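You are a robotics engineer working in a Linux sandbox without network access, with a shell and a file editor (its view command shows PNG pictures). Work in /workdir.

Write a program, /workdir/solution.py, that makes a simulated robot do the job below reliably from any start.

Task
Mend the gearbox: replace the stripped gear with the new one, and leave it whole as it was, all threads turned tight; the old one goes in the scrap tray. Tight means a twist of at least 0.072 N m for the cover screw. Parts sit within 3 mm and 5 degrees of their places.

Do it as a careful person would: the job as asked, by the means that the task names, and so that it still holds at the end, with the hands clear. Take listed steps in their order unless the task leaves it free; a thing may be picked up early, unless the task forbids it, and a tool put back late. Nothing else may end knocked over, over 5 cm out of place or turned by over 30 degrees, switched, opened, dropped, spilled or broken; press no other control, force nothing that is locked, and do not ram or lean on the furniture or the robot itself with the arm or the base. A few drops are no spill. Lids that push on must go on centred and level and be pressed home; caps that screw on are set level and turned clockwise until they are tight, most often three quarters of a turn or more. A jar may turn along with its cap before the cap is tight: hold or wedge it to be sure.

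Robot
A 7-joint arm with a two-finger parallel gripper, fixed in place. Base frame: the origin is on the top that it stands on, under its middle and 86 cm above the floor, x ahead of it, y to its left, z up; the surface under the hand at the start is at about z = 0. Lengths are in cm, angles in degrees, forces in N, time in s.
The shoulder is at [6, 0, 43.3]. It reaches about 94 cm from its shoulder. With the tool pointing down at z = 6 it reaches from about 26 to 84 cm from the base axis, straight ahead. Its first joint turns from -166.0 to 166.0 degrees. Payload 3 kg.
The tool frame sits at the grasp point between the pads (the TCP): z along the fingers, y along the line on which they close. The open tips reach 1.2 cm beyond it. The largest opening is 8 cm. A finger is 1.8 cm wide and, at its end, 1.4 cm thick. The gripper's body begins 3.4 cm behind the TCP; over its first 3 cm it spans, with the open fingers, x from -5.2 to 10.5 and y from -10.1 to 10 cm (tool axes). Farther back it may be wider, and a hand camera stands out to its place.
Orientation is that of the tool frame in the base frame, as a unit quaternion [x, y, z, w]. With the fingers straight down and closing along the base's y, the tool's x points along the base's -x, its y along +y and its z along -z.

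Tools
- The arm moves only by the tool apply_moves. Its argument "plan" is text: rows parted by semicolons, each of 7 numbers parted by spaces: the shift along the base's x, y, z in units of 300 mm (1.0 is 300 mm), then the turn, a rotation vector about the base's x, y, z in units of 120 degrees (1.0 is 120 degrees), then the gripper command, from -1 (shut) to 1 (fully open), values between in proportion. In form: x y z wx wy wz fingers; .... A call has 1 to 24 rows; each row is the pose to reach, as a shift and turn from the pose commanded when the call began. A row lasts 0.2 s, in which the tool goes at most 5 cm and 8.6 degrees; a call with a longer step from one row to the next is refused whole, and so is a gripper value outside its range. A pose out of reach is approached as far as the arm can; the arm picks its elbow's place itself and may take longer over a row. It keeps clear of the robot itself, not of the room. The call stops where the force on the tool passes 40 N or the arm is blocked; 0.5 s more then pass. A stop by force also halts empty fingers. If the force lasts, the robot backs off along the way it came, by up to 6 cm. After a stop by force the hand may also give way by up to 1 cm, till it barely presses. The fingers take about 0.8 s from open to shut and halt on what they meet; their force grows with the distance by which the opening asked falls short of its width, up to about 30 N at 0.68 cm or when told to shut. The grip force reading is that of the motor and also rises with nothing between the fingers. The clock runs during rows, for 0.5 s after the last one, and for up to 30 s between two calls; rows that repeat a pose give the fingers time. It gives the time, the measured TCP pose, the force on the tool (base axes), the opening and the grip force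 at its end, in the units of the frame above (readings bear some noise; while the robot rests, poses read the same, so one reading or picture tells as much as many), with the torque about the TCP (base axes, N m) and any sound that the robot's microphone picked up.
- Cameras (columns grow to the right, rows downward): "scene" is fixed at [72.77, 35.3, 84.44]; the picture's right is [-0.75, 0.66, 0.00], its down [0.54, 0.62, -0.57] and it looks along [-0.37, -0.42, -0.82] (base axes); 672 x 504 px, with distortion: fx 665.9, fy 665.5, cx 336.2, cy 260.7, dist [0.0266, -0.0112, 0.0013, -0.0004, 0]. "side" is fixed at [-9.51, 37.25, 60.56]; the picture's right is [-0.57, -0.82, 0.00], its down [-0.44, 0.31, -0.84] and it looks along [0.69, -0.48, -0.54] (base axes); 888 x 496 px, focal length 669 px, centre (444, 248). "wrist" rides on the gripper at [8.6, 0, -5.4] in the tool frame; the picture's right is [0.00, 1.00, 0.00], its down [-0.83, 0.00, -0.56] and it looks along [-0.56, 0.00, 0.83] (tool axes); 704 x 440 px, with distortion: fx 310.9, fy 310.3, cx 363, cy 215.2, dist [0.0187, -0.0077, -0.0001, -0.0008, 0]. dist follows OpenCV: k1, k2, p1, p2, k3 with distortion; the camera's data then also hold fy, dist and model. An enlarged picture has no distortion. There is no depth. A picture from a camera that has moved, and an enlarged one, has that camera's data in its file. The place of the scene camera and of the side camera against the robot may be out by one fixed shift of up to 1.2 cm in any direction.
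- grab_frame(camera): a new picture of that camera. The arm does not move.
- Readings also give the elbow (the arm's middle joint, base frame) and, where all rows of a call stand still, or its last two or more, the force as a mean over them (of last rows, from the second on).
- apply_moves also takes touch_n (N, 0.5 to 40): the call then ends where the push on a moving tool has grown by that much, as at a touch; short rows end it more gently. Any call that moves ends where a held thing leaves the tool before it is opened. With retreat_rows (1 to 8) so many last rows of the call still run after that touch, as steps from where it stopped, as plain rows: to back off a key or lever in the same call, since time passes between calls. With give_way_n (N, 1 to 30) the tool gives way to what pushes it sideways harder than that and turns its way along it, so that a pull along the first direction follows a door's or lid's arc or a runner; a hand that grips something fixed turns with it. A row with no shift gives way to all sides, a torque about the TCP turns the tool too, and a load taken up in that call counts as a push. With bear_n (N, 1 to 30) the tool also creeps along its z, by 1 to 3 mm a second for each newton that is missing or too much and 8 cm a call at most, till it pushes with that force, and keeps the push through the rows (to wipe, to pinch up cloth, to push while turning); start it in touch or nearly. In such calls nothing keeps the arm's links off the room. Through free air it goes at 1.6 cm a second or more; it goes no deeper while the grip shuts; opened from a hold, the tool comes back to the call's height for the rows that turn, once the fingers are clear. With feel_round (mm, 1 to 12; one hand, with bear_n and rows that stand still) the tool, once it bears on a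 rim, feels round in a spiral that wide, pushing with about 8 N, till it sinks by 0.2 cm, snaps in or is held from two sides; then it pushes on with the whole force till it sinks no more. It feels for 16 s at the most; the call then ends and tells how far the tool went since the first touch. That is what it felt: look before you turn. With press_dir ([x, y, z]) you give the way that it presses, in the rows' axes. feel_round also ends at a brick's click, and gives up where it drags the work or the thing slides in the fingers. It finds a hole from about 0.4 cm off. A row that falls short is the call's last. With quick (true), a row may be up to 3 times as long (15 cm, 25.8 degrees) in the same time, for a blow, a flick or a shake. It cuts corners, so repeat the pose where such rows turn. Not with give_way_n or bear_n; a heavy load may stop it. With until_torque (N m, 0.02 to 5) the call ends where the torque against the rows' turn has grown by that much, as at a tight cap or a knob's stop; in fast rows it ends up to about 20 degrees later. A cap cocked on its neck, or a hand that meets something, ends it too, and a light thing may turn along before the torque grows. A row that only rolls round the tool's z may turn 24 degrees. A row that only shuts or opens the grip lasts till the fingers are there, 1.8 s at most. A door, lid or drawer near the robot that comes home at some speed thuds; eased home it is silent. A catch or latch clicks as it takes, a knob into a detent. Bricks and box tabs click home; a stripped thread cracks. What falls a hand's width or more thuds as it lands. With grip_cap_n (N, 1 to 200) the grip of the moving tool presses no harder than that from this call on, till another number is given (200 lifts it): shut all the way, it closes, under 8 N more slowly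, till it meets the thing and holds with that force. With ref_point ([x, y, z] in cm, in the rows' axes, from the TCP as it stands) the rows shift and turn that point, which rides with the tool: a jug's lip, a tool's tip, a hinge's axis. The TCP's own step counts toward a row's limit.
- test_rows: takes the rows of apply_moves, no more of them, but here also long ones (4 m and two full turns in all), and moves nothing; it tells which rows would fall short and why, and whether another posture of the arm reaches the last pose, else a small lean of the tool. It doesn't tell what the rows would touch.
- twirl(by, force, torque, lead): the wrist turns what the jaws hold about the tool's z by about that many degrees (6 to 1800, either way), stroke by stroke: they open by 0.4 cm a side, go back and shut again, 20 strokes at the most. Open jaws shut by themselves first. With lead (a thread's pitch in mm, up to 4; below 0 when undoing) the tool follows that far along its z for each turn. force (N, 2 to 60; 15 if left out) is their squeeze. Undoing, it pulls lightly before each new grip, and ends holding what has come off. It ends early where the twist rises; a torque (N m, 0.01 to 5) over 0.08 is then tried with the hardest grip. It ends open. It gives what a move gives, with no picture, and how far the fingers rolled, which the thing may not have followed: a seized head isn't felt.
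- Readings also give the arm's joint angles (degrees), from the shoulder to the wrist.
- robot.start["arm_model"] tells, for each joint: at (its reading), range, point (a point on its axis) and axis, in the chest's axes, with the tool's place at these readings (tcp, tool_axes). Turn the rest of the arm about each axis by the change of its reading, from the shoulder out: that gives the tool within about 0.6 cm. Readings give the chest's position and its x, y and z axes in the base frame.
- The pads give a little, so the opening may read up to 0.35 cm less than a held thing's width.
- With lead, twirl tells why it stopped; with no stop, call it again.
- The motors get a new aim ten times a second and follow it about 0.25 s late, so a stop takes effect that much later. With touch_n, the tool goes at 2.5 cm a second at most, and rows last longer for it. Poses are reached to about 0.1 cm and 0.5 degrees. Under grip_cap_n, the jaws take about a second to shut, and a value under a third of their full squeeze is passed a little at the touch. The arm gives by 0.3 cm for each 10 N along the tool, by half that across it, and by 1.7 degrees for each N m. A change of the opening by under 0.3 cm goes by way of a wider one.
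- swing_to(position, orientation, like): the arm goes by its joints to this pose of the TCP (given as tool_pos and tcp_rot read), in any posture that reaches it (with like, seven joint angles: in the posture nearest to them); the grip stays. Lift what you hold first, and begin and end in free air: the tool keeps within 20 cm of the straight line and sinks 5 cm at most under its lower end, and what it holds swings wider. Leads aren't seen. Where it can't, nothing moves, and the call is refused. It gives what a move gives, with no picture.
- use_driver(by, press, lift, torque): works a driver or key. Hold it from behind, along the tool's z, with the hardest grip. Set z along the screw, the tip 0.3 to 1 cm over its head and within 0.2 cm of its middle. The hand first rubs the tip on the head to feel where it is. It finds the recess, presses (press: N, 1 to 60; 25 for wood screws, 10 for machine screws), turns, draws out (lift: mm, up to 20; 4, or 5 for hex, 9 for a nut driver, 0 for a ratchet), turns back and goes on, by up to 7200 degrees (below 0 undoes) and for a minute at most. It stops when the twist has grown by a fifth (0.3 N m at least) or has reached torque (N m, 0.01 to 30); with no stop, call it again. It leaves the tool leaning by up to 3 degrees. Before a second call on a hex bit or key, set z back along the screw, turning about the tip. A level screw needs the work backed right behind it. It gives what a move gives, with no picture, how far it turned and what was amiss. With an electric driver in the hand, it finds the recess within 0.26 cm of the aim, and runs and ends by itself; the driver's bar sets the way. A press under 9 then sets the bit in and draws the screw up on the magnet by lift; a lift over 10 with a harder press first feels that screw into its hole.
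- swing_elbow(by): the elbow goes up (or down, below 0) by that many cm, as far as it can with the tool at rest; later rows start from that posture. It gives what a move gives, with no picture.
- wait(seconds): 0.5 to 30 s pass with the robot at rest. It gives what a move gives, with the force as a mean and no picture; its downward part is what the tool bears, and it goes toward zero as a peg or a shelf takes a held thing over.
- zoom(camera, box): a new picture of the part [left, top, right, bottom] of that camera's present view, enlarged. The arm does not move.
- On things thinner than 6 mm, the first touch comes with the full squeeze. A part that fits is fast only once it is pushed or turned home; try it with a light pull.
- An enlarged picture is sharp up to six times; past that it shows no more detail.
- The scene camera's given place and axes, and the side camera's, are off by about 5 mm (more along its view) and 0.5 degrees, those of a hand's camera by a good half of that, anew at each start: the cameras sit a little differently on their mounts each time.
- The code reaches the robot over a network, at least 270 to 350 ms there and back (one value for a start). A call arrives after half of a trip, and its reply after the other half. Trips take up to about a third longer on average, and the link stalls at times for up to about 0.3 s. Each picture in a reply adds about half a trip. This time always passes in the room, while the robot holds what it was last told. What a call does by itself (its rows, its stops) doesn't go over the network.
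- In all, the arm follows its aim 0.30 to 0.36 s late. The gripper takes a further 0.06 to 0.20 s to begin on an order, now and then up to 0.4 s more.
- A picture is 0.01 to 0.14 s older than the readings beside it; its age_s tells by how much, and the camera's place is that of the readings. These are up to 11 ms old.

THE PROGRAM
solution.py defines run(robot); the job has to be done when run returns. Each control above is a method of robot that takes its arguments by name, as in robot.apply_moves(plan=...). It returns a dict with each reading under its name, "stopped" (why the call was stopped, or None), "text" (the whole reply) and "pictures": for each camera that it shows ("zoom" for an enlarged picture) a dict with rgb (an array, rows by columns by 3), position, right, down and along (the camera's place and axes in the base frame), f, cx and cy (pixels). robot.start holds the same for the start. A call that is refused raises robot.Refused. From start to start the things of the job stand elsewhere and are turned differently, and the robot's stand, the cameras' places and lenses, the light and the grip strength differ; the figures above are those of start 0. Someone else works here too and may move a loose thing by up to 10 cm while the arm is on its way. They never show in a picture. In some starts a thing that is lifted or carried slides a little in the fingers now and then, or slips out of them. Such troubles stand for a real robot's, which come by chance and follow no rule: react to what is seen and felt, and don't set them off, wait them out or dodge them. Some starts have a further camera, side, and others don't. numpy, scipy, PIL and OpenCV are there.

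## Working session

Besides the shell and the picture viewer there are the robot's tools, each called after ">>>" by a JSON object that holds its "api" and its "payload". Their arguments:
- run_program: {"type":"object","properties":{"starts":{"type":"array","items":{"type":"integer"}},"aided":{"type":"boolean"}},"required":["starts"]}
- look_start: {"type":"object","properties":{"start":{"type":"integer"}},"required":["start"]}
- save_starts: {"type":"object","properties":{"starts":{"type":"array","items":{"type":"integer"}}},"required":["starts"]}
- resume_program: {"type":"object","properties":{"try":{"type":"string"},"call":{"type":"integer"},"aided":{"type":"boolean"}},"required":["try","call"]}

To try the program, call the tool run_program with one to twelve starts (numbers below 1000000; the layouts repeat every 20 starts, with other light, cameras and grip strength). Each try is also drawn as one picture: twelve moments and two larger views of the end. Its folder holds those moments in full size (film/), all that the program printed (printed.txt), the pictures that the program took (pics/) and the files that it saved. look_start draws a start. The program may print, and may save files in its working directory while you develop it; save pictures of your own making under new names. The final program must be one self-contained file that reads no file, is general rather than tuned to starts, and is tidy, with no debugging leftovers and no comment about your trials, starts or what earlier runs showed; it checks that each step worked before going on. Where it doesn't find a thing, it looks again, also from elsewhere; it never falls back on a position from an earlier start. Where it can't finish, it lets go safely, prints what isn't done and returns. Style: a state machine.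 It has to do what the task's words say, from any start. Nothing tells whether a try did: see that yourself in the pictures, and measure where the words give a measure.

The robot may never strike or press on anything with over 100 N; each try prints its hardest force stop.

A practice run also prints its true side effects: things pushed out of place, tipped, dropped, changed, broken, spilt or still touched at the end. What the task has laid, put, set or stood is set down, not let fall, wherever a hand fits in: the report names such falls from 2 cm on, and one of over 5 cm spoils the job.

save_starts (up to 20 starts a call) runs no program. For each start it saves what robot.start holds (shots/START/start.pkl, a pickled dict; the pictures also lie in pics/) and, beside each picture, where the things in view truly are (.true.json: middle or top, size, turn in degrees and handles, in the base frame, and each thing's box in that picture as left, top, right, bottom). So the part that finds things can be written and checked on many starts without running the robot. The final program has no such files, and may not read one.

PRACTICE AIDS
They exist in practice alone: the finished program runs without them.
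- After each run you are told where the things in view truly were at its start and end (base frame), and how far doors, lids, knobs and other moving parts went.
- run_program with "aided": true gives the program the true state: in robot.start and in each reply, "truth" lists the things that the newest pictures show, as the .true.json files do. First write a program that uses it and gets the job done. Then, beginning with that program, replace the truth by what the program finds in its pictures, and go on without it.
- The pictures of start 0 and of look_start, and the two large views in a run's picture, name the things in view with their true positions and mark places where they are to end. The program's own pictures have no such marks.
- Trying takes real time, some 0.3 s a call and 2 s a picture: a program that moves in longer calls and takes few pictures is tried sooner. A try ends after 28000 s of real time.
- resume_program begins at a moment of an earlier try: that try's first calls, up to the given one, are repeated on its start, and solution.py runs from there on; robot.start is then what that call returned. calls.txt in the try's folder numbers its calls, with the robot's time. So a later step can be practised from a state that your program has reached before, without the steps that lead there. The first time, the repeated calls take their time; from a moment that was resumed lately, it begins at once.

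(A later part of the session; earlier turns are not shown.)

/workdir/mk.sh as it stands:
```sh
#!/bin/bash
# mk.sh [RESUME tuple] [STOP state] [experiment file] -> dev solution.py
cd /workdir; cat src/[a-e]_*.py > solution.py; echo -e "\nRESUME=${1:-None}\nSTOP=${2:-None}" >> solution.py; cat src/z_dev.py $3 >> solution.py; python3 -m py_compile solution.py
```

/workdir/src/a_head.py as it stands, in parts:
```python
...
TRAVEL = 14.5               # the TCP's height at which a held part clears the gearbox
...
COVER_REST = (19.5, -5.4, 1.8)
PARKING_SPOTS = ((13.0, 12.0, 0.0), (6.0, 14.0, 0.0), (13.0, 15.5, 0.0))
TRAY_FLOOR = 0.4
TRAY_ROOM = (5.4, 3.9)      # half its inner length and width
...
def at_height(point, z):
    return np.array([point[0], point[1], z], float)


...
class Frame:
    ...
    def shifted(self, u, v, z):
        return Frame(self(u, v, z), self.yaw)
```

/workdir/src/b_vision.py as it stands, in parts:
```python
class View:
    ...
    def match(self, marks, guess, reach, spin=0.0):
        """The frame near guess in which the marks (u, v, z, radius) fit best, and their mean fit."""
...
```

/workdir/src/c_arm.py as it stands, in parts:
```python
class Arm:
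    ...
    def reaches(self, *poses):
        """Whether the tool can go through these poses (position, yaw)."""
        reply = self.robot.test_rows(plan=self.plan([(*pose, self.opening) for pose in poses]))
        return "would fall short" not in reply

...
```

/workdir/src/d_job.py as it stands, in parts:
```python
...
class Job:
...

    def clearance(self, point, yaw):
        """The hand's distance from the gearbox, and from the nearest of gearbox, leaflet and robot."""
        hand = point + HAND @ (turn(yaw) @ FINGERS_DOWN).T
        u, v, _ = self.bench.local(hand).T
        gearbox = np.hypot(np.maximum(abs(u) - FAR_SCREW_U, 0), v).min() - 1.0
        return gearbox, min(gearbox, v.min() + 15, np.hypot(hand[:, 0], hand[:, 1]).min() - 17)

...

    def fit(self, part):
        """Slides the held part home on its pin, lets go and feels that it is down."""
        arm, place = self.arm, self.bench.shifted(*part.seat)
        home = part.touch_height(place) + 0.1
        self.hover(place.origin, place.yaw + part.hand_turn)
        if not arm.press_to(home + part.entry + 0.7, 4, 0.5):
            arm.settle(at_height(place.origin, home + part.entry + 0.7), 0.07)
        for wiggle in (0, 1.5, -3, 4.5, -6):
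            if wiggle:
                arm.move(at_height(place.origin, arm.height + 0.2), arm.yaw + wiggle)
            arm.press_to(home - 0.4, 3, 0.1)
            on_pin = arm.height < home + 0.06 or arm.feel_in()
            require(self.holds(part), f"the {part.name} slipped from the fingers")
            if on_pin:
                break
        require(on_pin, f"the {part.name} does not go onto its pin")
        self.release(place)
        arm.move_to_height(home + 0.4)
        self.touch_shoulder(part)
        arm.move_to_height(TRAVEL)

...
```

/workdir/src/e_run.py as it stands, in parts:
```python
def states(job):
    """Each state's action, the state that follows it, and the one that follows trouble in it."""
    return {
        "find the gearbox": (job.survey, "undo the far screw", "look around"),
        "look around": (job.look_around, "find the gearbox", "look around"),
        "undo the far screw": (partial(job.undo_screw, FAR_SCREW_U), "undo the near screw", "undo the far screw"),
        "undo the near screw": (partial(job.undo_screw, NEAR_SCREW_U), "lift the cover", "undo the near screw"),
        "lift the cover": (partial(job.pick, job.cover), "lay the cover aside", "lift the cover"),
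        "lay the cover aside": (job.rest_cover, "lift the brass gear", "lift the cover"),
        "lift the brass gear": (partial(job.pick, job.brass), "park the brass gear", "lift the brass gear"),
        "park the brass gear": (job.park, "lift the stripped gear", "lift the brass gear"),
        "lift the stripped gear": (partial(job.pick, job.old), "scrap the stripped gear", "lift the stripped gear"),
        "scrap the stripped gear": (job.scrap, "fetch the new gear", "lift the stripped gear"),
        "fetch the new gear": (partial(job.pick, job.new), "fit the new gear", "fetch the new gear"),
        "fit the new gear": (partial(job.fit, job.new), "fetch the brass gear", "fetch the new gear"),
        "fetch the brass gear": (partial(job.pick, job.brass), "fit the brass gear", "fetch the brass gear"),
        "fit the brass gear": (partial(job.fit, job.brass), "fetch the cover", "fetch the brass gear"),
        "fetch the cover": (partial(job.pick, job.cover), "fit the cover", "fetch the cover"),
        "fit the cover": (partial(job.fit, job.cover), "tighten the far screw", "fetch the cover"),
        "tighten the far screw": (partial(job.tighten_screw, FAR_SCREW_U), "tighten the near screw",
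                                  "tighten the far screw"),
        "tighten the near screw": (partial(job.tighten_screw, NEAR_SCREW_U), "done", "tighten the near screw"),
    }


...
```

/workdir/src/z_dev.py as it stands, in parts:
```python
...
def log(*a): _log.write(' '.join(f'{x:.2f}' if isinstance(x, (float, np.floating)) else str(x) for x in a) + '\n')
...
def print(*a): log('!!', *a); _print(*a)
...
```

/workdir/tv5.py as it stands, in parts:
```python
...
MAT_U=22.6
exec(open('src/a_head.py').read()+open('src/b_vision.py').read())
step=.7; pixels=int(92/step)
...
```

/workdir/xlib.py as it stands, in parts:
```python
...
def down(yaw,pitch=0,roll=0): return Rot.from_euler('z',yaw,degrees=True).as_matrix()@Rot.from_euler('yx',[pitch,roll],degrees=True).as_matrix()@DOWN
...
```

```bash
cd /workdir; ls runs | tail -20; for s in 22 23; do echo "#### $s"; grep -n -B7 -A4 '!! Trouble' runs/025_start$s/log.txt | cut -c1-230; done
```

```text
020_start1
020_start14
022_start8
023_start0
023_start14
023_start7
023_start8
024_start0
025_start21
025_start22
025_start23
025_start24
025_start25
025_start26
025_start29
025_start30
025_start31
025_start32
025_start33
025_start35
#### 22
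336-     truth brass out [13.1 12.1  2.8] y0 t0
337-  255 531.1 apply {'touch_n': 15} [13.01 12.02  5.73] y-0 j7 -30 el34 F [0.5, -0.3, -0.6] T 0.01 w 0.96 28.70  
338-     truth brass out [13.  12.   5.1] y0 t0
339-== fit the brass gear call 255
340-  256 533.2 apply  [13.   12.04 14.53] y-0 j7 -26 el34 F [0.1, -0.2, 0.7] T -0.01 w 0.00 21.50  
341-     truth brass out [13.1 12.1  2.8] y1 t0
342-  257 534.2 apply  [12.96 12.09 14.44] y-0 j7 -26 el34 F [1.1, 0.6, -0.6] T 0.01 w 0.00 21.80 stopped in row 1: the held thing left the tool 
343:!! Trouble: a move was stopped (stopped in row 1: the held thing left the tool; the commanded pose is now the measured one).
344-  258 536.2 apply  [13.   12.08 14.46] y-0 j7 -27 el33 F [0.2, -0.7, 1.1] T 0.00 w 1.01 0.10  
345-== fetch the brass gear call 258
346-  259 537.6 apply  [13.08 11.91 14.55] y-0 j7 -27 el33 F [0.4, -0.6, 0.0] T 0.02 w 1.01 0.00  
347-  260 539.2 apply  [13.08 11.92 14.55] y0 j7 -27 el33 F [-0.8, 0.0, -0.6] T 0.03 w 2.33 0.10  
--
357-  267 554.1 apply  [13.   12.02  3.44] y0 j7 -32 el33 F [0.8, 0.1, -0.6] T -0.03 w 0.94 28.90  
358-     truth brass out [13.2 12.1  2.8] y0 t0
359-  268 557.0 apply {'touch_n': 15} [12.98 11.99  5.7 ] y0 j7 -31 el33 F [0.1, -0.4, -1.3] T 0.02 w 0.94 28.80  
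360-     truth brass out [13.2 12.   5.1] y0 t0
361-== fit the brass gear call 268
362-  269 559.5 apply  [13.02 11.98 14.45] y0 j7 -27 el32 F [-0.2, -0.4, -0.2] T 0.02 w 0.00 22.60 stopped in row 6: the held thing left the tool 
363-     truth brass out [13.3 12.1  2.8] y1 t0
364:!! Trouble: a move was stopped (stopped in row 6: the held thing left the tool; the commanded pose is now the measured one).
365-  270 560.8 apply  [13.02 11.98 14.43] y0 j7 -27 el32 F [-0.3, 0.0, -0.3] T 0.00 w 1.00 0.10  
366-== fetch the brass gear call 270
367-  271 562.2 apply  [12.97 12.05 14.52] y0 j7 -27 el32 F [-0.5, -0.8, -0.2] T 0.04 w 1.00 0.00  
368-  272 563.8 apply  [12.97 12.03 14.5 ] y-0 j7 -26 el32 F [0.2, 0.7, -0.8] T 0.01 w 2.30 0.10  
#### 23
343-     truth brass out [13.2 12.   2.8] y1 t0
344-  263 552.3 apply {'touch_n': 15} [13.02 11.99  5.65] y-0 j7 -38 el40 F [0.0, 0.6, -1.8] T 0.03 w 0.96 29.20  
345-     truth brass out [13.3 12.   5. ] y1 t0
346-== fit the brass gear call 263
347-  264 554.5 apply  [12.94 12.03 14.43] y-0 j7 -33 el39 F [-0.1, -0.6, -0.3] T 0.01 w 0.01 22.80  
348-     truth brass out [13.3 12.2  2.8] y2 t0
349-  265 555.5 apply  [12.9  12.06 14.38] y0 j7 -33 el38 F [-0.4, 0.4, -0.3] T -0.02 w 0.01 22.30 stopped in row 1: the held thing left the tool 
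350:!! Trouble: a move was stopped (stopped in row 1: the held thing left the tool; the commanded pose is now the measured one).
351-  266 557.5 apply  [12.94 12.04 14.39] y-0 j7 -33 el38 F [0.3, -0.2, -0.2] T -0.01 w 1.01 0.10  
352-== fetch the brass gear call 266
353-  267 558.9 apply  [13.03 11.98 14.49] y-0 j7 -33 el38 F [0.2, 0.0, -0.4] T 0.01 w 1.01 0.00  
354-  268 560.5 apply  [13.04 11.97 14.56] y-0 j7 -33 el38 F [0.3, 0.4, -0.1] T -0.02 w 2.30 0.10  
```

```bash
cd /workdir
python3 - <<'E'
import re
p='src/a_head.py'; s=open(p).read()
s=s.replace("PARKING_SPOTS = ((13.0, 12.0, 0.0), (6.0, 14.0, 0.0), (13.0, 15.5, 0.0))\n","SPARE_PEG = (26.2, 4.5, 0.4)\nPARKING_SPOTS = ((13.0, 12.0, 0.0), (6.0, 14.0, 0.0), (13.0, 15.5, 0.0))\n")
open(p,'w').write(s)
p='src/d_job.py'; s=open(p).read()
s=s.replace('''    def clearance(self''','''    def park_brass(self):
        """Stands the brass gear on the spare peg or, where that is out of reach, in the cover's bush."""
        place = self.bench.shifted(*SPARE_PEG)
        beyond = place(2, 0)
        if not self.arm.reaches((at_height(beyond, TRAVEL), place.yaw), (at_height(beyond, 3), place.yaw)):
            place = self.cover.place.shifted(0, 0, 0.2)
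        self.slide_on(place)

    def clearance(self''')
s=s.replace('''    def fit(self, part):
        """Slides the held part home on its pin, lets go and feels that it is down."""
        arm, place = self.arm, self.bench.shifted(*part.seat)
''','''    def fit(self):
        self.slide_on(self.bench.shifted(*self.held.seat))

    def slide_on(self, place):
        """Slides the held part home on its pin, lets go and feels that it is down."""
        arm, part = self.arm, self.held
''')
open(p,'w').write(s)
p='src/e_run.py'; s=open(p).read()
s=re.sub(r"partial\(job.fit, job.\w+\)","job.fit",s).replace("(job.park, ","(job.park_brass, ")
open(p,'w').write(s)
E
./mk.sh None "'fit the cover'"; grep -n "fit\b" src/e_run.py
```

```text
14:        "fetch the new gear": (partial(job.pick, job.new), "fit the new gear", "fetch the new gear"),
15:        "fit the new gear": (job.fit, "fetch the brass gear", "fetch the new gear"),
16:        "fetch the brass gear": (partial(job.pick, job.brass), "fit the brass gear", "fetch the brass gear"),
17:        "fit the brass gear": (job.fit, "fetch the cover", "fetch the brass gear"),
18:        "fetch the cover": (partial(job.pick, job.cover), "fit the cover", "fetch the cover"),
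19:        "fit the cover": (job.fit, "tighten the far screw", "fetch the cover"),
```

>>> {"api": "run_program", "payload": {"starts": [0,30,33,35,22,23,14], "aided": true}}

```text
start 0: the program ran to its end; ended at 798 s after 334 calls; force stops 0; side effects: none; picture: runs/026_start0/film.png
truly, at the start (base frame, cm): black gear middle [53.7, -4.9, 6.4], turned 180.0 degrees; new gear middle [69.9, -0.4, 1.5], turned 180.0 degrees; brass output gear middle [47.8, -4.9, 8.4], turned 180.0 degrees; gearbox cover middle [50.9, -4.9, 8.9], turned 180.0 degrees; cover screw middle [58.2, -4.9, 8.2], turned -180.0 degrees; cover screw middle [43.6, -4.9, 8.2], turned -180.0 degrees; stripped gear middle [50.9, -4.9, 6.7], turned 180.0 degrees; scrap tray top [25.4, -10.6, 0.4], turned -172.0 degrees; leaflet middle [46.0, -32.2, 13.3], turned -171.0 degrees; scrap tray middle [25.4, -10.6, 1.3], turned -172.0 degrees; cross screwdriver middle [24.6, -0.7, 1.5], turned 175.0 degrees; black wall adapter middle [65.0, -55.3, 17.0], turned 180.0 degrees
truly, at the end (base frame, cm): black gear middle [53.7, -4.9, 6.4], turned 180.0 degrees; new gear middle [50.9, -4.9, 6.7], turned -178.0 degrees; brass output gear middle [47.8, -4.9, 8.4], turned 165.0 degrees; gearbox cover middle [50.9, -4.9, 8.9], turned 180.0 degrees; cover screw middle [58.2, -4.9, 8.7], turned -128.0 degrees; cover screw middle [43.6, -4.9, 8.7], turned -142.0 degrees; stripped gear middle [27.5, -11.4, 1.5], turned 92.0 degrees; scrap tray top [25.4, -10.6, 0.4], turned -172.0 degrees; leaflet middle [46.0, -32.2, 13.3], turned -171.0 degrees; cross screwdriver middle [24.6, -0.7, 1.5], turned 175.0 degrees
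Trouble: the brass gear does not go onto its pin.
The gearbox is mended.

start 30: the program ran to its end; ended at 603 s after 293 calls; force stops 0; side effects: none; picture: runs/026_start30/film.png
truly, at the start (base frame, cm): black gear middle [4.9, 58.7, 6.4], turned -90.0 degrees; new gear middle [0.4, 74.9, 1.5], turned -90.0 degrees; brass output gear middle [4.9, 52.8, 8.4], turned -90.0 degrees; gearbox cover middle [4.9, 55.9, 8.9], turned -90.0 degrees; cover screw middle [4.9, 63.2, 8.2], turned -90.0 degrees; cover screw middle [4.9, 48.6, 8.2], turned -90.0 degrees; stripped gear middle [4.9, 55.9, 6.7], turned -90.0 degrees; scrap tray top [9.7, 30.3, 0.4], turned -59.0 degrees; black tool tray middle [32.5, 11.6, 3.0], turned -90.0 degrees; leaflet middle [36.4, 52.0, 13.3], turned -104.0 degrees; orange desoldering pump middle [33.5, 6.6, 1.5], turned -82.0 degrees; scrap tray middle [9.7, 30.3, 1.3], turned -59.0 degrees
truly, at the end (base frame, cm): black gear middle [4.9, 58.7, 6.4], turned -90.0 degrees; new gear middle [0.4, 74.9, 1.5], turned -90.0 degrees; brass output gear middle [10.4, 75.5, 4.9], turned -89.0 degrees; gearbox cover middle [10.4, 78.6, 2.7], turned -91.0 degrees; cover screw middle [10.5, 86.0, 2.0], turned -53.0 degrees; cover screw middle [10.2, 71.4, 2.0], turned -56.0 degrees; stripped gear middle [9.0, 32.1, 1.5], turned 179.0 degrees; scrap tray top [9.7, 30.3, 0.4], turned -59.0 degrees; leaflet middle [36.4, 52.0, 13.3], turned -104.0 degrees
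Trouble: a careful move was stopped (out of reach).
Trouble: the new gear is not at its height.
Trouble: the new gear is not at its height.
Trouble: the new gear is not at its height.
Trouble: the new gear is not at its height.
Not done: fetch the new gear, fit the new gear, fetch the brass gear, fit the brass gear, fetch the cover, fit the cover, tighten the far screw, tighten the near screw.

start 33: the program ran to its end; ended at 628 s after 294 calls; force stops 0; side effects: none; picture: runs/026_start33/film.png
truly, at the start (base frame, cm): black gear middle [48.7, -4.9, 6.4], turned 180.0 degrees; new gear middle [64.9, -0.4, 1.5], turned 180.0 degrees; brass output gear middle [42.8, -4.9, 8.4], turned 180.0 degrees; gearbox cover middle [45.9, -4.9, 8.9], turned 180.0 degrees; cover screw middle [53.2, -4.9, 8.2], turned 180.0 degrees; cover screw middle [38.6, -4.9, 8.2], turned 180.0 degrees; stripped gear middle [45.9, -4.9, 6.7], turned 180.0 degrees; scrap tray top [24.8, -10.1, 0.4], turned 141.0 degrees; leaflet middle [55.9, -27.1, 13.3], turned 177.0 degrees; scrap tray middle [24.8, -10.1, 1.3], turned 141.0 degrees; black tool tray middle [1.6, -32.5, 3.0], turned 180.0 degrees
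truly, at the end (base frame, cm): black gear middle [48.7, -4.9, 6.4], turned 180.0 degrees; new gear middle [45.9, -4.9, 6.7], turned 180.0 degrees; brass output gear middle [42.8, -4.9, 8.4], turned 179.0 degrees; gearbox cover middle [45.9, -5.0, 8.9], turned 180.0 degrees; cover screw middle [53.2, -4.9, 8.7], turned -143.0 degrees; cover screw middle [38.6, -4.9, 8.7], turned -147.0 degrees; stripped gear middle [26.8, -11.2, 1.5], turned 100.0 degrees; scrap tray top [24.8, -10.1, 0.4], turned 141.0 degrees; leaflet middle [55.9, -27.1, 13.3], turned 177.0 degrees; scrap tray middle [24.8, -10.1, 1.3], turned 141.0 degrees; cross screwdriver middle [25.3, 10.4, 1.5], turned 173.0 degrees
The gearbox is mended.

start 35: the program ran to its end; ended at 554 s after 278 calls; force stops 0; side effects: none; picture: runs/026_start35/film.png
truly, at the start (base frame, cm): black gear middle [4.9, 58.7, 6.4], turned -90.0 degrees; new gear middle [0.4, 74.9, 1.5], turned -90.0 degrees; brass output gear middle [4.9, 52.8, 8.4], turned -90.0 degrees; gearbox cover middle [4.9, 55.9, 8.9], turned -90.0 degrees; cover screw middle [4.9, 63.2, 8.2], turned -90.0 degrees; cover screw middle [4.9, 48.6, 8.2], turned -90.0 degrees; stripped gear middle [4.9, 55.9, 6.7], turned -90.0 degrees; scrap tray top [11.3, 34.5, 0.4], turned -100.0 degrees; scrap tray middle [11.3, 34.5, 1.3], turned -100.0 degrees; cross screwdriver middle [-2.3, 28.1, 1.5], turned -89.0 degrees; leaflet middle [31.3, 57.8, 13.3], turned -99.0 degrees
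truly, at the end (base frame, cm): black gear middle [4.9, 58.7, 6.4], turned -90.0 degrees; new gear middle [0.4, 74.9, 1.5], turned -90.0 degrees; brass output gear middle [10.4, 75.6, 4.9], turned -90.0 degrees; gearbox cover middle [10.4, 78.7, 2.7], turned -90.0 degrees; cover screw middle [10.4, 86.0, 2.0], turned -63.0 degrees; cover screw middle [10.4, 71.4, 2.0], turned -55.0 degrees; stripped gear middle [10.6, 32.4, 1.5], turned 178.0 degrees; scrap tray top [11.3, 34.5, 0.4], turned -100.0 degrees; leaflet middle [31.3, 57.8, 13.3], turned -99.0 degrees; scrap tray middle [11.3, 34.5, 1.3], turned -100.0 degrees
Trouble: the new gear is not at its height.
Trouble: the new gear is not at its height.
Trouble: the new gear is not at its height.
Trouble: the new gear is not at its height.
Not done: fetch the new gear, fit the new gear, fetch the brass gear, fit the brass gear, fetch the cover, fit the cover, tighten the far screw, tighten the near screw.

start 22: the program ran to its end; ended at 629 s after 293 calls; force stops 0; side effects: none; picture: runs/026_start22/film.png
truly, at the start (base frame, cm): black gear middle [53.7, -4.9, 6.4], turned 180.0 degrees; new gear middle [69.9, -0.4, 1.5], turned 180.0 degrees; brass output gear middle [47.8, -4.9, 8.4], turned 180.0 degrees; gearbox cover middle [50.9, -4.9, 8.9], turned 180.0 degrees; cover screw middle [58.2, -4.9, 8.2], turned -180.0 degrees; cover screw middle [43.6, -4.9, 8.2], turned -180.0 degrees; stripped gear middle [50.9, -4.9, 6.7], turned 180.0 degrees; scrap tray top [30.8, -13.6, 0.4], turned 171.0 degrees; cross screwdriver middle [29.2, 0.2, 1.5], turned -163.0 degrees
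truly, at the end (base frame, cm): black gear middle [53.7, -4.9, 6.4], turned 180.0 degrees; new gear middle [50.9, -4.9, 6.7], turned 180.0 degrees; brass output gear middle [47.8, -4.9, 8.4], turned 180.0 degrees; gearbox cover middle [50.9, -4.9, 8.9], turned 179.0 degrees; cover screw middle [58.2, -4.9, 8.7], turned -144.0 degrees; cover screw middle [43.6, -4.9, 8.7], turned -141.0 degrees; stripped gear middle [28.7, -12.8, 1.5], turned 93.0 degrees; scrap tray top [30.8, -13.6, 0.4], turned 171.0 degrees; leaflet middle [46.7, -32.2, 13.3], turned 178.0 degrees; cross screwdriver middle [29.2, 0.2, 1.5], turned -163.0 degrees; scrap tray middle [30.8, -13.6, 1.3], turned 171.0 degrees
The gearbox is mended.

start 23: the program ran to its end; ended at 628 s after 295 calls; force stops 0; side effects: none; picture: runs/026_start23/film.png
truly, at the start (base frame, cm): black gear middle [48.7, -4.9, 6.4], turned 180.0 degrees; new gear middle [64.9, -0.4, 1.5], turned 180.0 degrees; brass output gear middle [42.8, -4.9, 8.4], turned 180.0 degrees; gearbox cover middle [45.9, -4.9, 8.9], turned 180.0 degrees; cover screw middle [53.2, -4.9, 8.2], turned 180.0 degrees; cover screw middle [38.6, -4.9, 8.2], turned 180.0 degrees; stripped gear middle [45.9, -4.9, 6.7], turned 180.0 degrees; scrap tray top [26.0, -7.8, 0.4], turned -180.0 degrees; leaflet middle [56.2, -30.4, 13.3], turned 177.0 degrees; scrap tray middle [26.0, -7.8, 1.3], turned -180.0 degrees; cross screwdriver middle [22.9, 2.7, 1.5], turned 170.0 degrees
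truly, at the end (base frame, cm): black gear middle [48.7, -4.9, 6.4], turned 180.0 degrees; new gear middle [45.9, -4.9, 6.7], turned 180.0 degrees; brass output gear middle [42.8, -4.9, 8.4], turned -180.0 degrees; gearbox cover middle [45.9, -4.9, 8.9], turned 180.0 degrees; cover screw middle [53.2, -4.9, 8.7], turned -142.0 degrees; cover screw middle [38.6, -4.9, 8.7], turned -148.0 degrees; stripped gear middle [27.8, -8.7, 1.5], turned 75.0 degrees; scrap tray top [26.0, -7.8, 0.4], turned -180.0 degrees; leaflet middle [56.2, -30.4, 13.3], turned 177.0 degrees; scrap tray middle [26.0, -7.8, 1.3], turned -180.0 degrees; cross screwdriver middle [22.9, 2.7, 1.5], turned 170.0 degrees
The gearbox is mended.

start 14: the program ran to its end; ended at 638 s after 290 calls; force stops 0; side effects: none; picture: runs/026_start14/film.png
truly, at the start (base frame, cm): black gear middle [58.7, -4.9, 6.4], turned 180.0 degrees; new gear middle [74.9, -0.4, 1.5], turned 180.0 degrees; brass output gear middle [52.8, -4.9, 8.4], turned 180.0 degrees; gearbox cover middle [55.9, -4.9, 8.9], turned 180.0 degrees; cover screw middle [63.2, -4.9, 8.2], turned 180.0 degrees; cover screw middle [48.6, -4.9, 8.2], turned 180.0 degrees; stripped gear middle [55.9, -4.9, 6.7], turned 180.0 degrees; scrap tray top [38.2, -4.9, 0.4], turned 87.0 degrees; leaflet middle [56.3, -25.8, 13.3], turned 179.0 degrees; scrap tray middle [38.2, -4.9, 1.3], turned 87.0 degrees; cross screwdriver middle [35.5, 7.4, 1.5], turned -176.0 degrees; black tool tray middle [11.6, -32.5, 3.0], turned 180.0 degrees; black wall adapter middle [70.0, -55.3, 17.0], turned 180.0 degrees
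truly, at the end (base frame, cm): black gear middle [58.7, -4.9, 6.4], turned 180.0 degrees; new gear middle [55.9, -4.9, 6.7], turned -180.0 degrees; brass output gear middle [52.8, -4.9, 8.4], turned 180.0 degrees; gearbox cover middle [55.9, -5.0, 8.9], turned 180.0 degrees; cover screw middle [63.2, -4.9, 8.7], turned -151.0 degrees; cover screw middle [48.6, -4.9, 8.7], turned -160.0 degrees; stripped gear middle [37.6, -3.2, 1.5], turned 164.0 degrees; scrap tray top [38.2, -4.9, 0.4], turned 87.0 degrees; leaflet middle [56.3, -25.8, 13.3], turned 179.0 degrees; scrap tray middle [38.2, -4.9, 1.3], turned 87.0 degrees; cross screwdriver middle [35.5, 7.4, 1.5], turned -176.0 degrees
The gearbox is mended.
```

```bash
cd /workdir; echo "#### 0"; sed -n '/== fit the brass/,/== fetch the cover/p' runs/026_start0/log.txt | cut -c1-250; for s in 30 35; do echo "#### $s"; sed -n '/== fetch the new gear/,$p' runs/026_start$s/log.txt | head -32 | cut -c1-250; done
```

```text
#### 0
== fit the brass gear call 301
  302 715.6 apply  [26.03  4.55 14.61] y-0 j7 -18 el26 F [-0.3, 0.3, -0.7] T 0.00 w 0.96 30.30  
     truth brass out [26.1  4.6 14. ] y-15 t0
  303 718.8 apply  [-3.13  0.16 14.34] y-0 j7 -39 el13 F [0.2, 0.4, -1.6] T -0.01 w 0.96 29.50  
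     truth brass out [-3.1  0.2 13.7] y-15 t0; scrap tra [-25.5  -5.7   1.3] y8 t0
  304 721.1 apply {'touch_n': 4} [-3.08  0.01 11.66] y-0 j7 -44 el13 F [-0.2, 0.3, -1.5] T 0.02 w 0.96 29.60  
     truth brass out [-3.1 -0.  11. ] y-15 t0
  305 722.6 apply  [-3.08 -0.01 11.63] y-0 j7 -44 el13 F [0.0, -0.3, -0.7] T -0.01 w 0.96 29.90  
  306 725.1 apply {'touch_n': 3} [-3.01 -0.01 10.84] y-0 j7 -46 el13 F [0.5, -0.6, 0.1] T 0.01 w 0.96 30.00 stopped in row 8: the force on the tool changed by as much as was asked 
     truth brass out [-3.  -0.  10.2] y-15 t0
  307 731.1 apply {'bear_n': 4, 'feel_round': 3} [-3.13  0.01  9.05] y-0 j7 -49 el12 F [-0.3, -1.3, -1.0] T 0.02 w 0.96 29.80 stopped in row 3: it sank and bears again, or is held from two sides {'the tool went since the first touch': [-0.12, 0.03, -
     truth brass out [-3.1 -0.   8.4] y-15 t0
  308 732.5 apply  [-3.04 -0.01  9.02] y-0 j7 -49 el12 F [0.0, -0.4, -0.2] T 0.00 w 2.23 0.10  
  309 733.9 apply  [-3.1  -0.07  9.34] y-0 j7 -48 el12 F [-0.3, 0.0, 0.5] T 0.01 w 2.23 0.10  
  310 736.0 apply {'touch_n': 3} [-3.09 -0.08  8.94] y-0 j7 -49 el12 F [-0.8, 0.5, -0.2] T 0.00 w 2.23 0.10 stopped in row 6: the force on the tool changed by as much as was asked 
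  311 737.8 apply  [-3.   -0.05 14.55] y-0 j7 -38 el13 F [-0.7, -0.8, -0.3] T -0.01 w 2.23 0.00  
== fetch the cover call 311
#### 30
== fetch the new gear call 248
  249 518.9 apply  [19.16  4.51 14.36] y-0 j7 -5 el17 F [-0.2, 0.7, 0.4] T 0.01 w 2.20 0.10  
  250 520.3 apply  [19.15  4.54 14.38] y-0 j7 -5 el17 F [0.8, 0.3, -0.1] T -0.03 w 2.20 0.00  
  251 zoom {'camera': 'wrist'}
find new gear 0.84 [-0.03 -0.    0.  ] 0.00
  252 522.2 apply  [19.16  4.57 14.47] y-0 j7 -6 el19 F [0.1, -0.2, -0.4] T -0.02 w 2.20 0.00  
  253 527.2 apply {'touch_n': 5} [18.92  4.53  4.57] y-0 j7 -5 el18 F [-0.8, -0.1, -0.2] T 0.02 w 2.20 0.00  
  254 528.7 apply  [18.93  4.56  4.6 ] y-0 j7 -5 el18 F [0.1, 0.0, 0.4] T 0.03 w 2.20 0.10  
  255 530.9 apply {'touch_n': 3} [19.    4.6   4.03] y-0 j7 -4 el18 F [-0.4, 0.5, 0.0] T 0.00 w 2.20 0.10 stopped in row 7: the force on the tool changed by as much as was asked 
!! Trouble: the new gear is not at its height.
  256 532.5 apply  [18.99  4.58  4.08] y-0 j7 -5 el18 F [0.0, 0.4, 0.3] T -0.03 w 3.20 0.10  
  257 534.8 apply  [18.98  4.69 13.73] y-0 j7 -5 el17 F [-0.2, 0.1, 0.0] T -0.02 w 3.20 0.10  
== fetch the new gear call 257
  258 536.2 apply  [18.97  4.66 14.58] y-0 j7 -5 el16 F [-0.7, 0.1, -0.6] T 0.01 w 3.20 0.10  
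  259 537.5 apply  [19.08  4.49 14.57] y-0 j7 -5 el16 F [-0.7, 0.6, -0.7] T 0.02 w 3.20 0.10  
  260 539.2 apply  [19.08  4.49 14.58] y-0 j7 -5 el16 F [-0.6, 0.2, 0.2] T 0.00 w 2.19 0.00  
  261 zoom {'camera': 'wrist'}
find new gear 0.84 [-0.    0.03  0.  ] 0.00
  262 541.3 apply  [19.07  4.49 14.57] y-0 j7 -5 el16 F [-0.5, 0.0, -0.1] T 0.01 w 2.19 0.00  
  263 546.5 apply {'touch_n': 5} [19.08  4.38  4.38] y0 j7 -5 el17 F [-0.5, -0.5, 0.1] T 0.01 w 2.19 0.00  
  264 547.9 apply  [19.08  4.38  4.39] y0 j7 -5 el17 F [-0.8, -0.6, 0.2] T 0.00 w 2.19 0.00  
  265 549.4 apply  [18.96  4.52  4.46] y0 j7 -5 el17 F [-0.7, -0.4, -1.0] T 0.01 w 2.19 0.00  
  266 551.5 apply {'touch_n': 3} [18.94  4.51  4.03] y0 j7 -4 el17 F [-1.5, -0.5, 0.5] T -0.01 w 2.19 0.10 stopped in row 6: the force on the tool changed by as much as was asked 
     truth brass out [19.6 -5.4  4.9] y0 t0
!! Trouble: the new gear is not at its height.
  267 553.1 apply  [18.94  4.51  4.05] y0 j7 -4 el17 F [0.0, -0.1, -0.1] T -0.02 w 3.23 0.00  
     truth gearbox c [22.7 -5.4  2.7] y-1 t0
  268 555.4 apply  [18.64  4.66 13.5 ] y0 j7 -5 el16 F [0.4, 0.5, -0.3] T -0.04 w 3.23 0.00  
== fetch the new gear call 268
  269 556.8 apply  [18.76  4.6  14.41] y-0 j7 -4 el15 F [-0.8, 0.8, -1.2] T 0.02 w 3.23 0.10  
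  270 558.2 apply  [18.96  4.48 14.53] y-0 j7 -4 el15 F [0.5, 0.5, 0.2] T -0.02 w 3.23 0.00  
  271 559.8 apply  [18.96  4.49 14.52] y0 j7 -4 el15 F [-0.2, 0.0, 0.1] T -0.02 w 2.22 0.20  
#### 35
== fetch the new gear call 235
  236 475.9 apply  [18.87  4.47 14.48] y0 j7 -7 el19 F [0.8, -0.2, 1.1] T -0.02 w 2.20 0.00  
  237 477.3 apply  [18.86  4.48 14.49] y0 j7 -7 el19 F [0.2, 0.5, 0.1] T -0.01 w 2.20 0.00  
  238 zoom {'camera': 'wrist'}
find new gear 0.82 [-0.06  0.03  0.  ] 0.00
  239 479.1 apply  [18.94  4.56 14.5 ] y0 j7 -7 el19 F [-0.4, -0.1, 0.5] T 0.01 w 2.20 0.00  
  240 484.1 apply {'touch_n': 5} [19.04  4.6   4.58] y0 j7 -6 el20 F [-0.1, -0.8, 0.3] T 0.01 w 2.20 0.20  
  241 485.4 apply  [18.96  4.52  4.5 ] y0 j7 -6 el20 F [-0.6, -0.1, 0.3] T 0.03 w 2.20 0.10  
  242 487.8 apply {'touch_n': 3} [19.05  4.54  3.88] y0 j7 -6 el20 F [-0.8, -0.7, -0.1] T 0.00 w 2.20 0.00 stopped in row 8: the force on the tool changed by as much as was asked 
!! Trouble: the new gear is not at its height.
  243 489.3 apply  [19.07  4.54  3.93] y0 j7 -6 el20 F [0.2, -0.9, 2.1] T 0.00 w 3.25 0.00  
  244 491.5 apply  [19.13  4.55 13.53] y0 j7 -6 el18 F [0.2, 0.7, 0.8] T 0.04 w 3.25 0.00  
== fetch the new gear call 244
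  245 492.8 apply  [19.01  4.63 14.53] y0 j7 -6 el18 F [0.4, 0.4, 0.0] T 0.02 w 3.25 0.00  
  246 494.1 apply  [19.04  4.46 14.53] y0 j7 -6 el18 F [1.1, 0.2, 1.0] T -0.03 w 3.25 0.10  
  247 495.7 apply  [19.03  4.46 14.52] y0 j7 -6 el18 F [-0.1, -0.5, -0.3] T 0.01 w 2.23 0.00  
  248 zoom {'camera': 'wrist'}
find new gear 0.82 [-0.06  0.03  0.  ] 0.00
  249 497.5 apply  [19.03  4.46 14.52] y0 j7 -6 el18 F [-0.5, 0.3, -0.2] T 0.02 w 2.23 0.20  
  250 502.5 apply {'touch_n': 5} [19.08  4.45  4.55] y0 j7 -6 el19 F [0.7, -1.2, 0.2] T -0.03 w 2.23 0.00  
  251 503.8 apply  [19.08  4.46  4.55] y0 j7 -6 el19 F [0.2, 0.5, 0.6] T -0.02 w 2.23 0.00  
  252 506.0 apply {'touch_n': 3} [19.03  4.43  4.  ] y0 j7 -5 el19 F [-0.8, -0.1, 0.8] T -0.05 w 2.23 0.10 stopped in row 7: the force on the tool changed by as much as was asked 
     truth brass out [19.7 -5.5  4.9] y0 t1; cover scr [30.1 -5.5  2. ] y27 t0
!! Trouble: the new gear is not at its height.
  253 507.6 apply  [19.04  4.44  4.  ] y0 j7 -5 el19 F [-0.2, -0.2, 0.2] T -0.03 w 3.22 0.00  
     truth brass out [19.7 -5.5  4.9] y0 t0
  254 509.7 apply  [18.86  4.52 13.48] y0 j7 -6 el17 F [0.3, -0.1, 0.1] T 0.00 w 3.22 0.10  
== fetch the new gear call 254
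  255 511.0 apply  [18.95  4.45 14.52] y0 j7 -6 el17 F [-0.3, -1.1, 0.8] T 0.04 w 3.22 0.10  
  256 512.4 apply  [18.94  4.45 14.5 ] y0 j7 -6 el17 F [0.6, -0.2, 0.5] T 0.01 w 3.22 0.10  
  257 513.9 apply  [18.96  4.47 14.39] y0 j7 -6 el17 F [0.1, -0.4, 0.9] T -0.01 w 2.24 0.10  
  258 zoom {'camera': 'wrist'}
```

```bash
cd /workdir; echo "#### 0"; sed -n '/== park the brass/,/== lift the stripped/p' runs/026_start0/log.txt | cut -c1-330 | sed 's/stopped in row//; s/the force on the tool changed by as much as was asked/TOUCH/'; for s in 33 22 23 14 30 35; do echo "### $s";  sed -n '/== park the brass/,/== lift the stripped/p' runs/026_start$s/log.txt | cut -c1-330 | sed 's/stopped in row//; s/the force on the tool changed by as much as was asked/TOUCH/' | grep -E "touch_n': 3|feel|!!|truth br" | tail -5; done
```

```text
#### 0
== park the brass gear call 212
  214 435.5 apply  [-3.1   0.15 14.54] y-0 j7 -54 el34 F [0.1, 0.1, -0.7] T -0.03 w 0.93 30.40  
     truth brass out [-3.   0.1 12.3] y-13 t1
  215 438.8 apply  [26.12  4.55 14.33] y-0 j7 -27 el47 F [-1.0, 0.4, -0.3] T 0.00 w 0.93 29.90  
     truth brass out [26.2  4.6 12.1] y-13 t1
  216 443.4 apply {'touch_n': 4} [26.21  4.49  6.82] y-0 j7 -27 el47 F [1.1, -0.2, -0.5] T 0.00 w 0.93 29.80  17: TOUCH 
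     truth brass out [26.3  4.5  4.6] y-13 t0
  217 446.7 apply {'touch_n': 3} [26.13  4.53  5.42] y-0 j7 -27 el47 F [0.2, -0.3, -0.7] T 0.02 w 0.93 29.80  12: TOUCH 
     truth brass out [26.2  4.5  3.2] y-13 t0
  218 464.2 apply {'bear_n': 4, 'feel_round': 3} [25.91  4.48  5.41] y-1 j7 -25 el44 F [2.8, -1.0, 2.7] T -0.03 w 0.93 30.20  {'the tool went since the first touch': [-0.23, -0.04, -0.02]}
     truth brass out [26.1  4.5  3.2] y-15 t2
  219 465.9 apply  [25.92  4.5   5.42] y1 j7 -27 el44 F [-3.1, -1.6, -0.3] T 0.01 w 0.93 30.10  
     truth brass out [26.1  4.5  3.2] y-14 t3
  220 467.4 apply {'touch_n': 3} [26.1   4.53  5.4 ] y1 j7 -27 el44 F [-1.4, -1.0, 0.5] T -0.01 w 0.93 29.90  3: TOUCH 
     truth brass out [26.2  4.5  3.2] y-14 t1
  221 485.0 apply {'bear_n': 4, 'feel_round': 3} [25.88  4.27  5.41] y0 j7 -28 el41 F [2.9, 5.4, -1.1] T 0.00 w 0.93 30.00  {'the tool went since the first touch': [-0.22, -0.26, 0.02]}
     truth brass out [26.1  4.4  3.2] y-14 t4
  222 486.5 apply  [25.99  4.39  5.52] y-2 j7 -23 el42 F [-0.1, 3.4, -2.0] T 0.02 w 0.93 30.40  
     truth brass out [26.1  4.4  3.3] y-16 t2
  223 487.9 apply {'touch_n': 3} [26.05  4.39  5.44] y-2 j7 -23 el42 F [0.6, 0.9, -1.6] T 0.00 w 0.93 29.80  3: TOUCH 
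     truth brass out [26.2  4.4  3.3] y-16 t1
  224 505.7 apply {'bear_n': 4, 'feel_round': 3} [26.25  4.43  5.54] y-3 j7 -22 el40 F [2.1, 1.5, -0.4] T -0.01 w 0.93 29.60  {'the tool went since the first touch': [0.2, 0.01, 0.15]}
     truth brass out [26.3  4.5  3.4] y-18 t2
  225 507.1 apply  [26.22  4.46  5.67] y2 j7 -26 el39 F [0.6, 1.1, -1.7] T -0.02 w 0.93 29.70  
     truth brass out [26.2  4.5  3.5] y-13 t2
  226 509.3 apply {'touch_n': 3} [26.17  4.45  5.41] y2 j7 -26 el39 F [0.6, 0.0, 0.2] T 0.01 w 0.93 30.60  6: TOUCH 
     truth brass out [26.2  4.5  3.2] y-13 t1
  227 526.9 apply {'bear_n': 4, 'feel_round': 3} [26.13  4.39  5.47] y1 j7 -25 el37 F [2.7, 0.8, 1.6] T 0.02 w 0.93 30.20  {'the tool went since the first touch': [-0.02, -0.05, 0.08]}
     truth brass out [26.2  4.4  3.2] y-14 t1
  228 528.4 apply  [26.15  4.52  5.51] y-5 j7 -19 el38 F [0.3, 0.4, -1.4] T 0.00 w 0.93 30.10  
     truth brass out [26.2  4.5  3.2] y-19 t1
  229 530.2 apply {'touch_n': 3} [26.15  4.53  5.48] y-5 j7 -19 el38 F [0.2, -0.3, -0.1] T 0.01 w 0.93 30.20  5: TOUCH 
  230 547.8 apply {'bear_n': 4, 'feel_round': 3} [26.04  4.55  5.43] y-6 j7 -18 el36 F [-1.1, -4.7, 5.2] T -0.03 w 0.93 29.70  {'the tool went since the first touch': [-0.11, 0.03, -0.04]}
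     truth brass out [26.1  4.6  3.2] y-21 t2
!! Trouble: the brass gear does not go onto its pin.
  231 550.1 apply  [26.17  4.83 13.3 ] y-6 j7 -17 el35 F [-0.7, -0.2, -1.3] T -0.02 w 0.93 30.10  
     truth brass out [26.3  4.9 11.1] y-21 t2
== lift the brass gear call 231
== park the brass gear call 231
  233 551.9 apply  [26.17  4.86 14.42] y-6 j7 -17 el34 F [-0.1, -0.2, -0.1] T -0.01 w 0.93 30.00  
     truth brass out [26.3  4.9 12.2] y-21 t2
  234 553.4 apply  [26.32  4.73 14.41] y-0 j7 -23 el35 F [-0.2, 0.1, -1.2] T 0.02 w 0.93 29.60  
     truth brass out [26.4  4.7 12.2] y-15 t2
  235 557.9 apply {'touch_n': 4} [26.2   4.71  6.8 ] y-0 j7 -23 el34 F [-0.1, 0.6, 0.4] T 0.00 w 0.93 29.70  17: TOUCH 
     truth brass out [26.3  4.7  4.6] y-15 t2
  236 559.4 apply {'touch_n': 3} [26.2   4.71  6.8 ] y-0 j7 -23 el34 F [0.0, 0.1, 0.1] T -0.03 w 0.93 30.10  3: TOUCH 
     truth brass out [26.2  4.7  4.6] y-15 t2
  237 565.7 apply {'bear_n': 4, 'feel_round': 3} [26.05  4.46  5.41] y-0 j7 -23 el33 F [1.2, -0.1, -0.3] T 0.01 w 0.93 30.10  3: it sank and bears again, or is held from two sides {'the tool went since the first touch': [-0.14, -0.2, -1.4]}
     truth brass out [26.1  4.5  3.2] y-15 t2
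  238 567.1 apply  [26.04  4.46  5.38] y-0 j7 -22 el34 F [0.7, 0.7, 0.1] T -0.02 w 2.35 0.20  
     truth brass out [26.2  4.5  3.2] y-15 t0
  239 568.6 apply  [26.13  4.58  4.19] y-0 j7 -22 el34 F [-0.6, 0.4, 0.1] T 0.00 w 2.35 0.00  
  240 570.8 apply {'touch_n': 3} [26.1   4.57  3.74] y-0 j7 -22 el33 F [-0.3, -0.6, 0.8] T 0.00 w 2.35 0.20  7: TOUCH 
  241 573.2 apply  [26.32  4.57 14.48] y-0 j7 -22 el33 F [0.4, -0.2, -0.3] T -0.04 w 2.35 0.10  
== lift the stripped gear call 241
### 33
     truth brass out [26.1  4.6  3.2] y0 t0
     truth brass out [26.2  4.6  3.2] y0 t0
  207 419.7 apply {'touch_n': 3} [26.13  4.49  3.72] y-0 j7 -35 el52 F [0.1, 0.1, 0.6] T 0.03 w 2.26 0.10  7: TOUCH 
     truth brass out [26.2  4.5  3.2] y0 t0
     truth brass out [26.2  4.6  3.2] y0 t0
### 22
     truth brass out [26.1  4.5  4.6] y-0 t0
  202 416.3 apply {'bear_n': 4, 'feel_round': 3} [26.14  4.46  3.82] y-0 j7 -27 el46 F [1.0, 1.2, 0.7] T 0.00 w 0.98 28.80  3: it sank and bears again, or is held from two sides {'the tool went since the first touch': [-0.12, -0.01, 0.0]}
     truth brass out [26.   4.5  3.2] y-0 t1
     truth brass out [26.1  4.5  3.2] y-0 t0
  205 421.1 apply {'touch_n': 3} [26.18  4.46  3.73] y-0 j7 -26 el46 F [0.6, 0.5, 0.2] T -0.01 w 2.29 0.10  6: TOUCH 
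### 23
     truth brass out [26.2  4.6 13.8] y0 t0
     truth brass out [26.2  4.4  5.8] y0 t0
  202 416.8 apply {'touch_n': 3} [26.22  4.46  3.82] y0 j7 -35 el54 F [0.4, 0.7, 0.3] T 0.01 w 0.95 28.80  22: TOUCH 
     truth brass out [26.2  4.4  3.2] y0 t0
  205 422.0 apply {'touch_n': 3} [26.25  4.45  3.72] y0 j7 -35 el54 F [0.2, 0.2, 1.5] T 0.02 w 2.28 0.00  6: TOUCH 
### 14
     truth brass out [26.2  4.5  5.6] y0 t0; scrap tra [-17.7   0.    1.3] y-93 t0
     truth brass out [26.2  4.6  5.6] y0 t0
  202 432.6 apply {'touch_n': 3} [26.22  4.51  3.81] y0 j7 -16 el42 F [-0.6, -0.3, 0.4] T -0.01 w 0.97 19.80  22: TOUCH 
     truth brass out [26.2  4.6  3.2] y0 t0
  205 437.9 apply {'touch_n': 3} [26.2   4.54  3.74] y0 j7 -16 el42 F [0.1, 0.2, 1.0] T -0.01 w 2.28 0.00  6: TOUCH 
### 30
  211 440.7 apply {'touch_n': 3} [19.67 -5.36  7.03] y0 j7 -15 el24 F [0.1, 0.4, 0.4] T -0.03 w 0.96 32.90  10: TOUCH 
     truth brass out [19.6 -5.3  6.4] y0 t0; gearbox c [22.6 -5.5  2.7] y0 t0; cover scr [15.4 -5.4  2. ] y35 t0
  212 445.9 apply {'bear_n': 4, 'feel_round': 3} [19.67 -5.34  5.53] y0 j7 -14 el24 F [-1.0, -0.3, 1.4] T 0.01 w 0.96 32.80  3: it sank and bears again, or is held from two sides {'the tool went since the first touch': [-0.03, 0.02, -1.5]}
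     truth brass out [19.6 -5.3  4.9] y0 t0; gearbox c [22.7 -5.3  2.7] y-1 t0; cover scr [30.  -5.4  2. ] y37 t0; cover scr [15.5 -5.2  2. ] y34 t0
  215 450.4 apply {'touch_n': 3} [19.74 -5.43  5.44] y0 j7 -14 el23 F [-1.2, 0.2, 0.0] T -0.02 w 2.29 0.10  5: TOUCH 
### 35
     truth brass out [19.6 -5.5  6.4] y0 t0; gearbox c [22.7 -5.4  2.7] y0 t0
  207 416.4 apply {'bear_n': 4, 'feel_round': 3} [19.64 -5.43  5.53] y0 j7 -16 el25 F [0.4, 0.5, 0.7] T 0.00 w 0.98 22.00  3: it sank and bears again, or is held from two sides {'the tool went since the first touch': [-0.04, -0.01, -1.49]}
     truth brass out [19.6 -5.4  4.9] y0 t0; cover scr [30.  -5.5  2. ] y26 t0
  210 421.8 apply {'touch_n': 3} [19.66 -5.42  5.43] y0 j7 -16 el24 F [-0.6, 0.3, 0.8] T 0.00 w 2.27 0.10  6: TOUCH 
     truth brass out [19.7 -5.5  4.9] y0 t0; gearbox c [22.8 -5.5  2.7] y0 t0; cover scr [30.1 -5.5  2. ] y26 t0; cover scr [15.5 -5.5  2. ] y35 t0
```

```bash
cd /workdir; sed -n '/== lift the brass/,/== park the brass/p' runs/026_start0/log.txt | head -24 | cut -c1-200 | sed 's/stopped in row//; s/the force on the tool changed by as much as was asked/TOUCH/'; grep -n "truth" runs/023_start14/log.txt | grep -c brass; python3 - <<'E'
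import re,glob
# detect slides: for each run, while part held, offset between TCP and part centre
for f in sorted(glob.glob('/workdir/runs/02[356]_start*/log.txt')):
    tcp=None; w=None; state=''; last={}
    for l in open(f):
        if l.startswith('=='): state=l[3:].split(' call')[0]
        m=re.match(r'\s+(\d+) [\d.]+ \w+ .*?\[([-\d. ]+)\] y(-?\d+) .* w ([\d.]+) ([\d.]+)',l)
        if m: n=m[1]; tcp=[float(x) for x in m[2].split()]; yaw=int(m[3]); w=float(m[4]); ff=float(m[5])
        if 'truth' in l and tcp and ff>10 and w>.5 and 'screw' not in state:
            key={'brass':'brass out','new':'new gear','stripped':'stripped ','cover':'gearbox c'}
            for k,name in key.items():
                if k in state:
                    m=re.search(name+r'\s*\[([-\d. ]+)\] y(-?\d+) t(\d+)',l)
                    if m:
                        c=[float(x) for x in m[1].split()]; d=[round(a-b,1) for a,b in zip(c,tcp)]+[int(m[2])-yaw,int(m[3])]
                        if k in last and last[k][0]==state.split()[-1] and (abs(d[2]-last[k][1][2])>.35 or abs(d[3]-last[k][1][3])>4 and abs(d[3]-last[k][1][3])<300): print(f.split('/')[3],n,state,last[k][1],'->',d)
                        last[k]=(state.split()[-1],d)
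E
```

```text
== lift the brass gear call 203
  204 413.9 apply  [19.49 -5.49 14.48] y-90 j7 46 el53 F [-0.2, -0.3, -0.8] T 0.02 w 3.43 0.10  
  205 417.6 apply  [-2.98 -0.15 14.47] y0 j7 -55 el34 F [0.7, 0.6, -0.3] T 0.03 w 3.43 0.10  
     truth scrap tra [-25.5  -5.7   1.3] y8 t0
  206 419.3 apply  [-2.97 -0.15 14.46] y-0 j7 -55 el34 F [0.1, 0.1, -0.2] T 0.00 w 2.24 0.00  
  207 422.1 apply {'touch_n': 5} [-3.11 -0.08 10.47] y-0 j7 -60 el35 F [0.1, -0.4, -0.7] T 0.01 w 2.24 0.00  
  208 423.6 apply  [-3.11  0.07 10.57] y-0 j7 -59 el35 F [0.7, -0.2, -0.2] T 0.01 w 2.24 0.10  
  209 427.1 apply {'touch_n': 3} [-3.1   0.1   8.91] y-0 j7 -61 el35 F [-0.5, 0.4, 1.9] T -0.01 w 2.24 0.50  13: TOUCH 
  210 428.6 apply  [-3.08  0.09  9.03] y-0 j7 -61 el35 F [0.1, -0.1, 0.8] T 0.01 w 2.24 0.10  
  211 430.5 apply  [-3.1  -0.    9.04] y-0 j7 -61 el36 F [-0.2, -2.1, 0.1] T 0.04 w 0.97 30.20  
  212 433.5 apply {'touch_n': 15} [-3.18  0.04 11.26] y-0 j7 -59 el34 F [0.3, -0.5, -1.1] T -0.01 w 0.93 29.60  
     truth brass out [-3.1 -0.   9. ] y-13 t1
== park the brass gear call 212
== lift the brass gear call 231
== park the brass gear call 231
216
025_start23 246 fit the new gear [0.1, -0.1, -1.7, 0, 0] -> [0.1, 0.0, -1.6, 6, 0]
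026_start0 301 fetch the brass gear [0.1, 0.0, -2.2, -15, 2] -> [-0.0, 0.0, -0.6, -15, 0]
```

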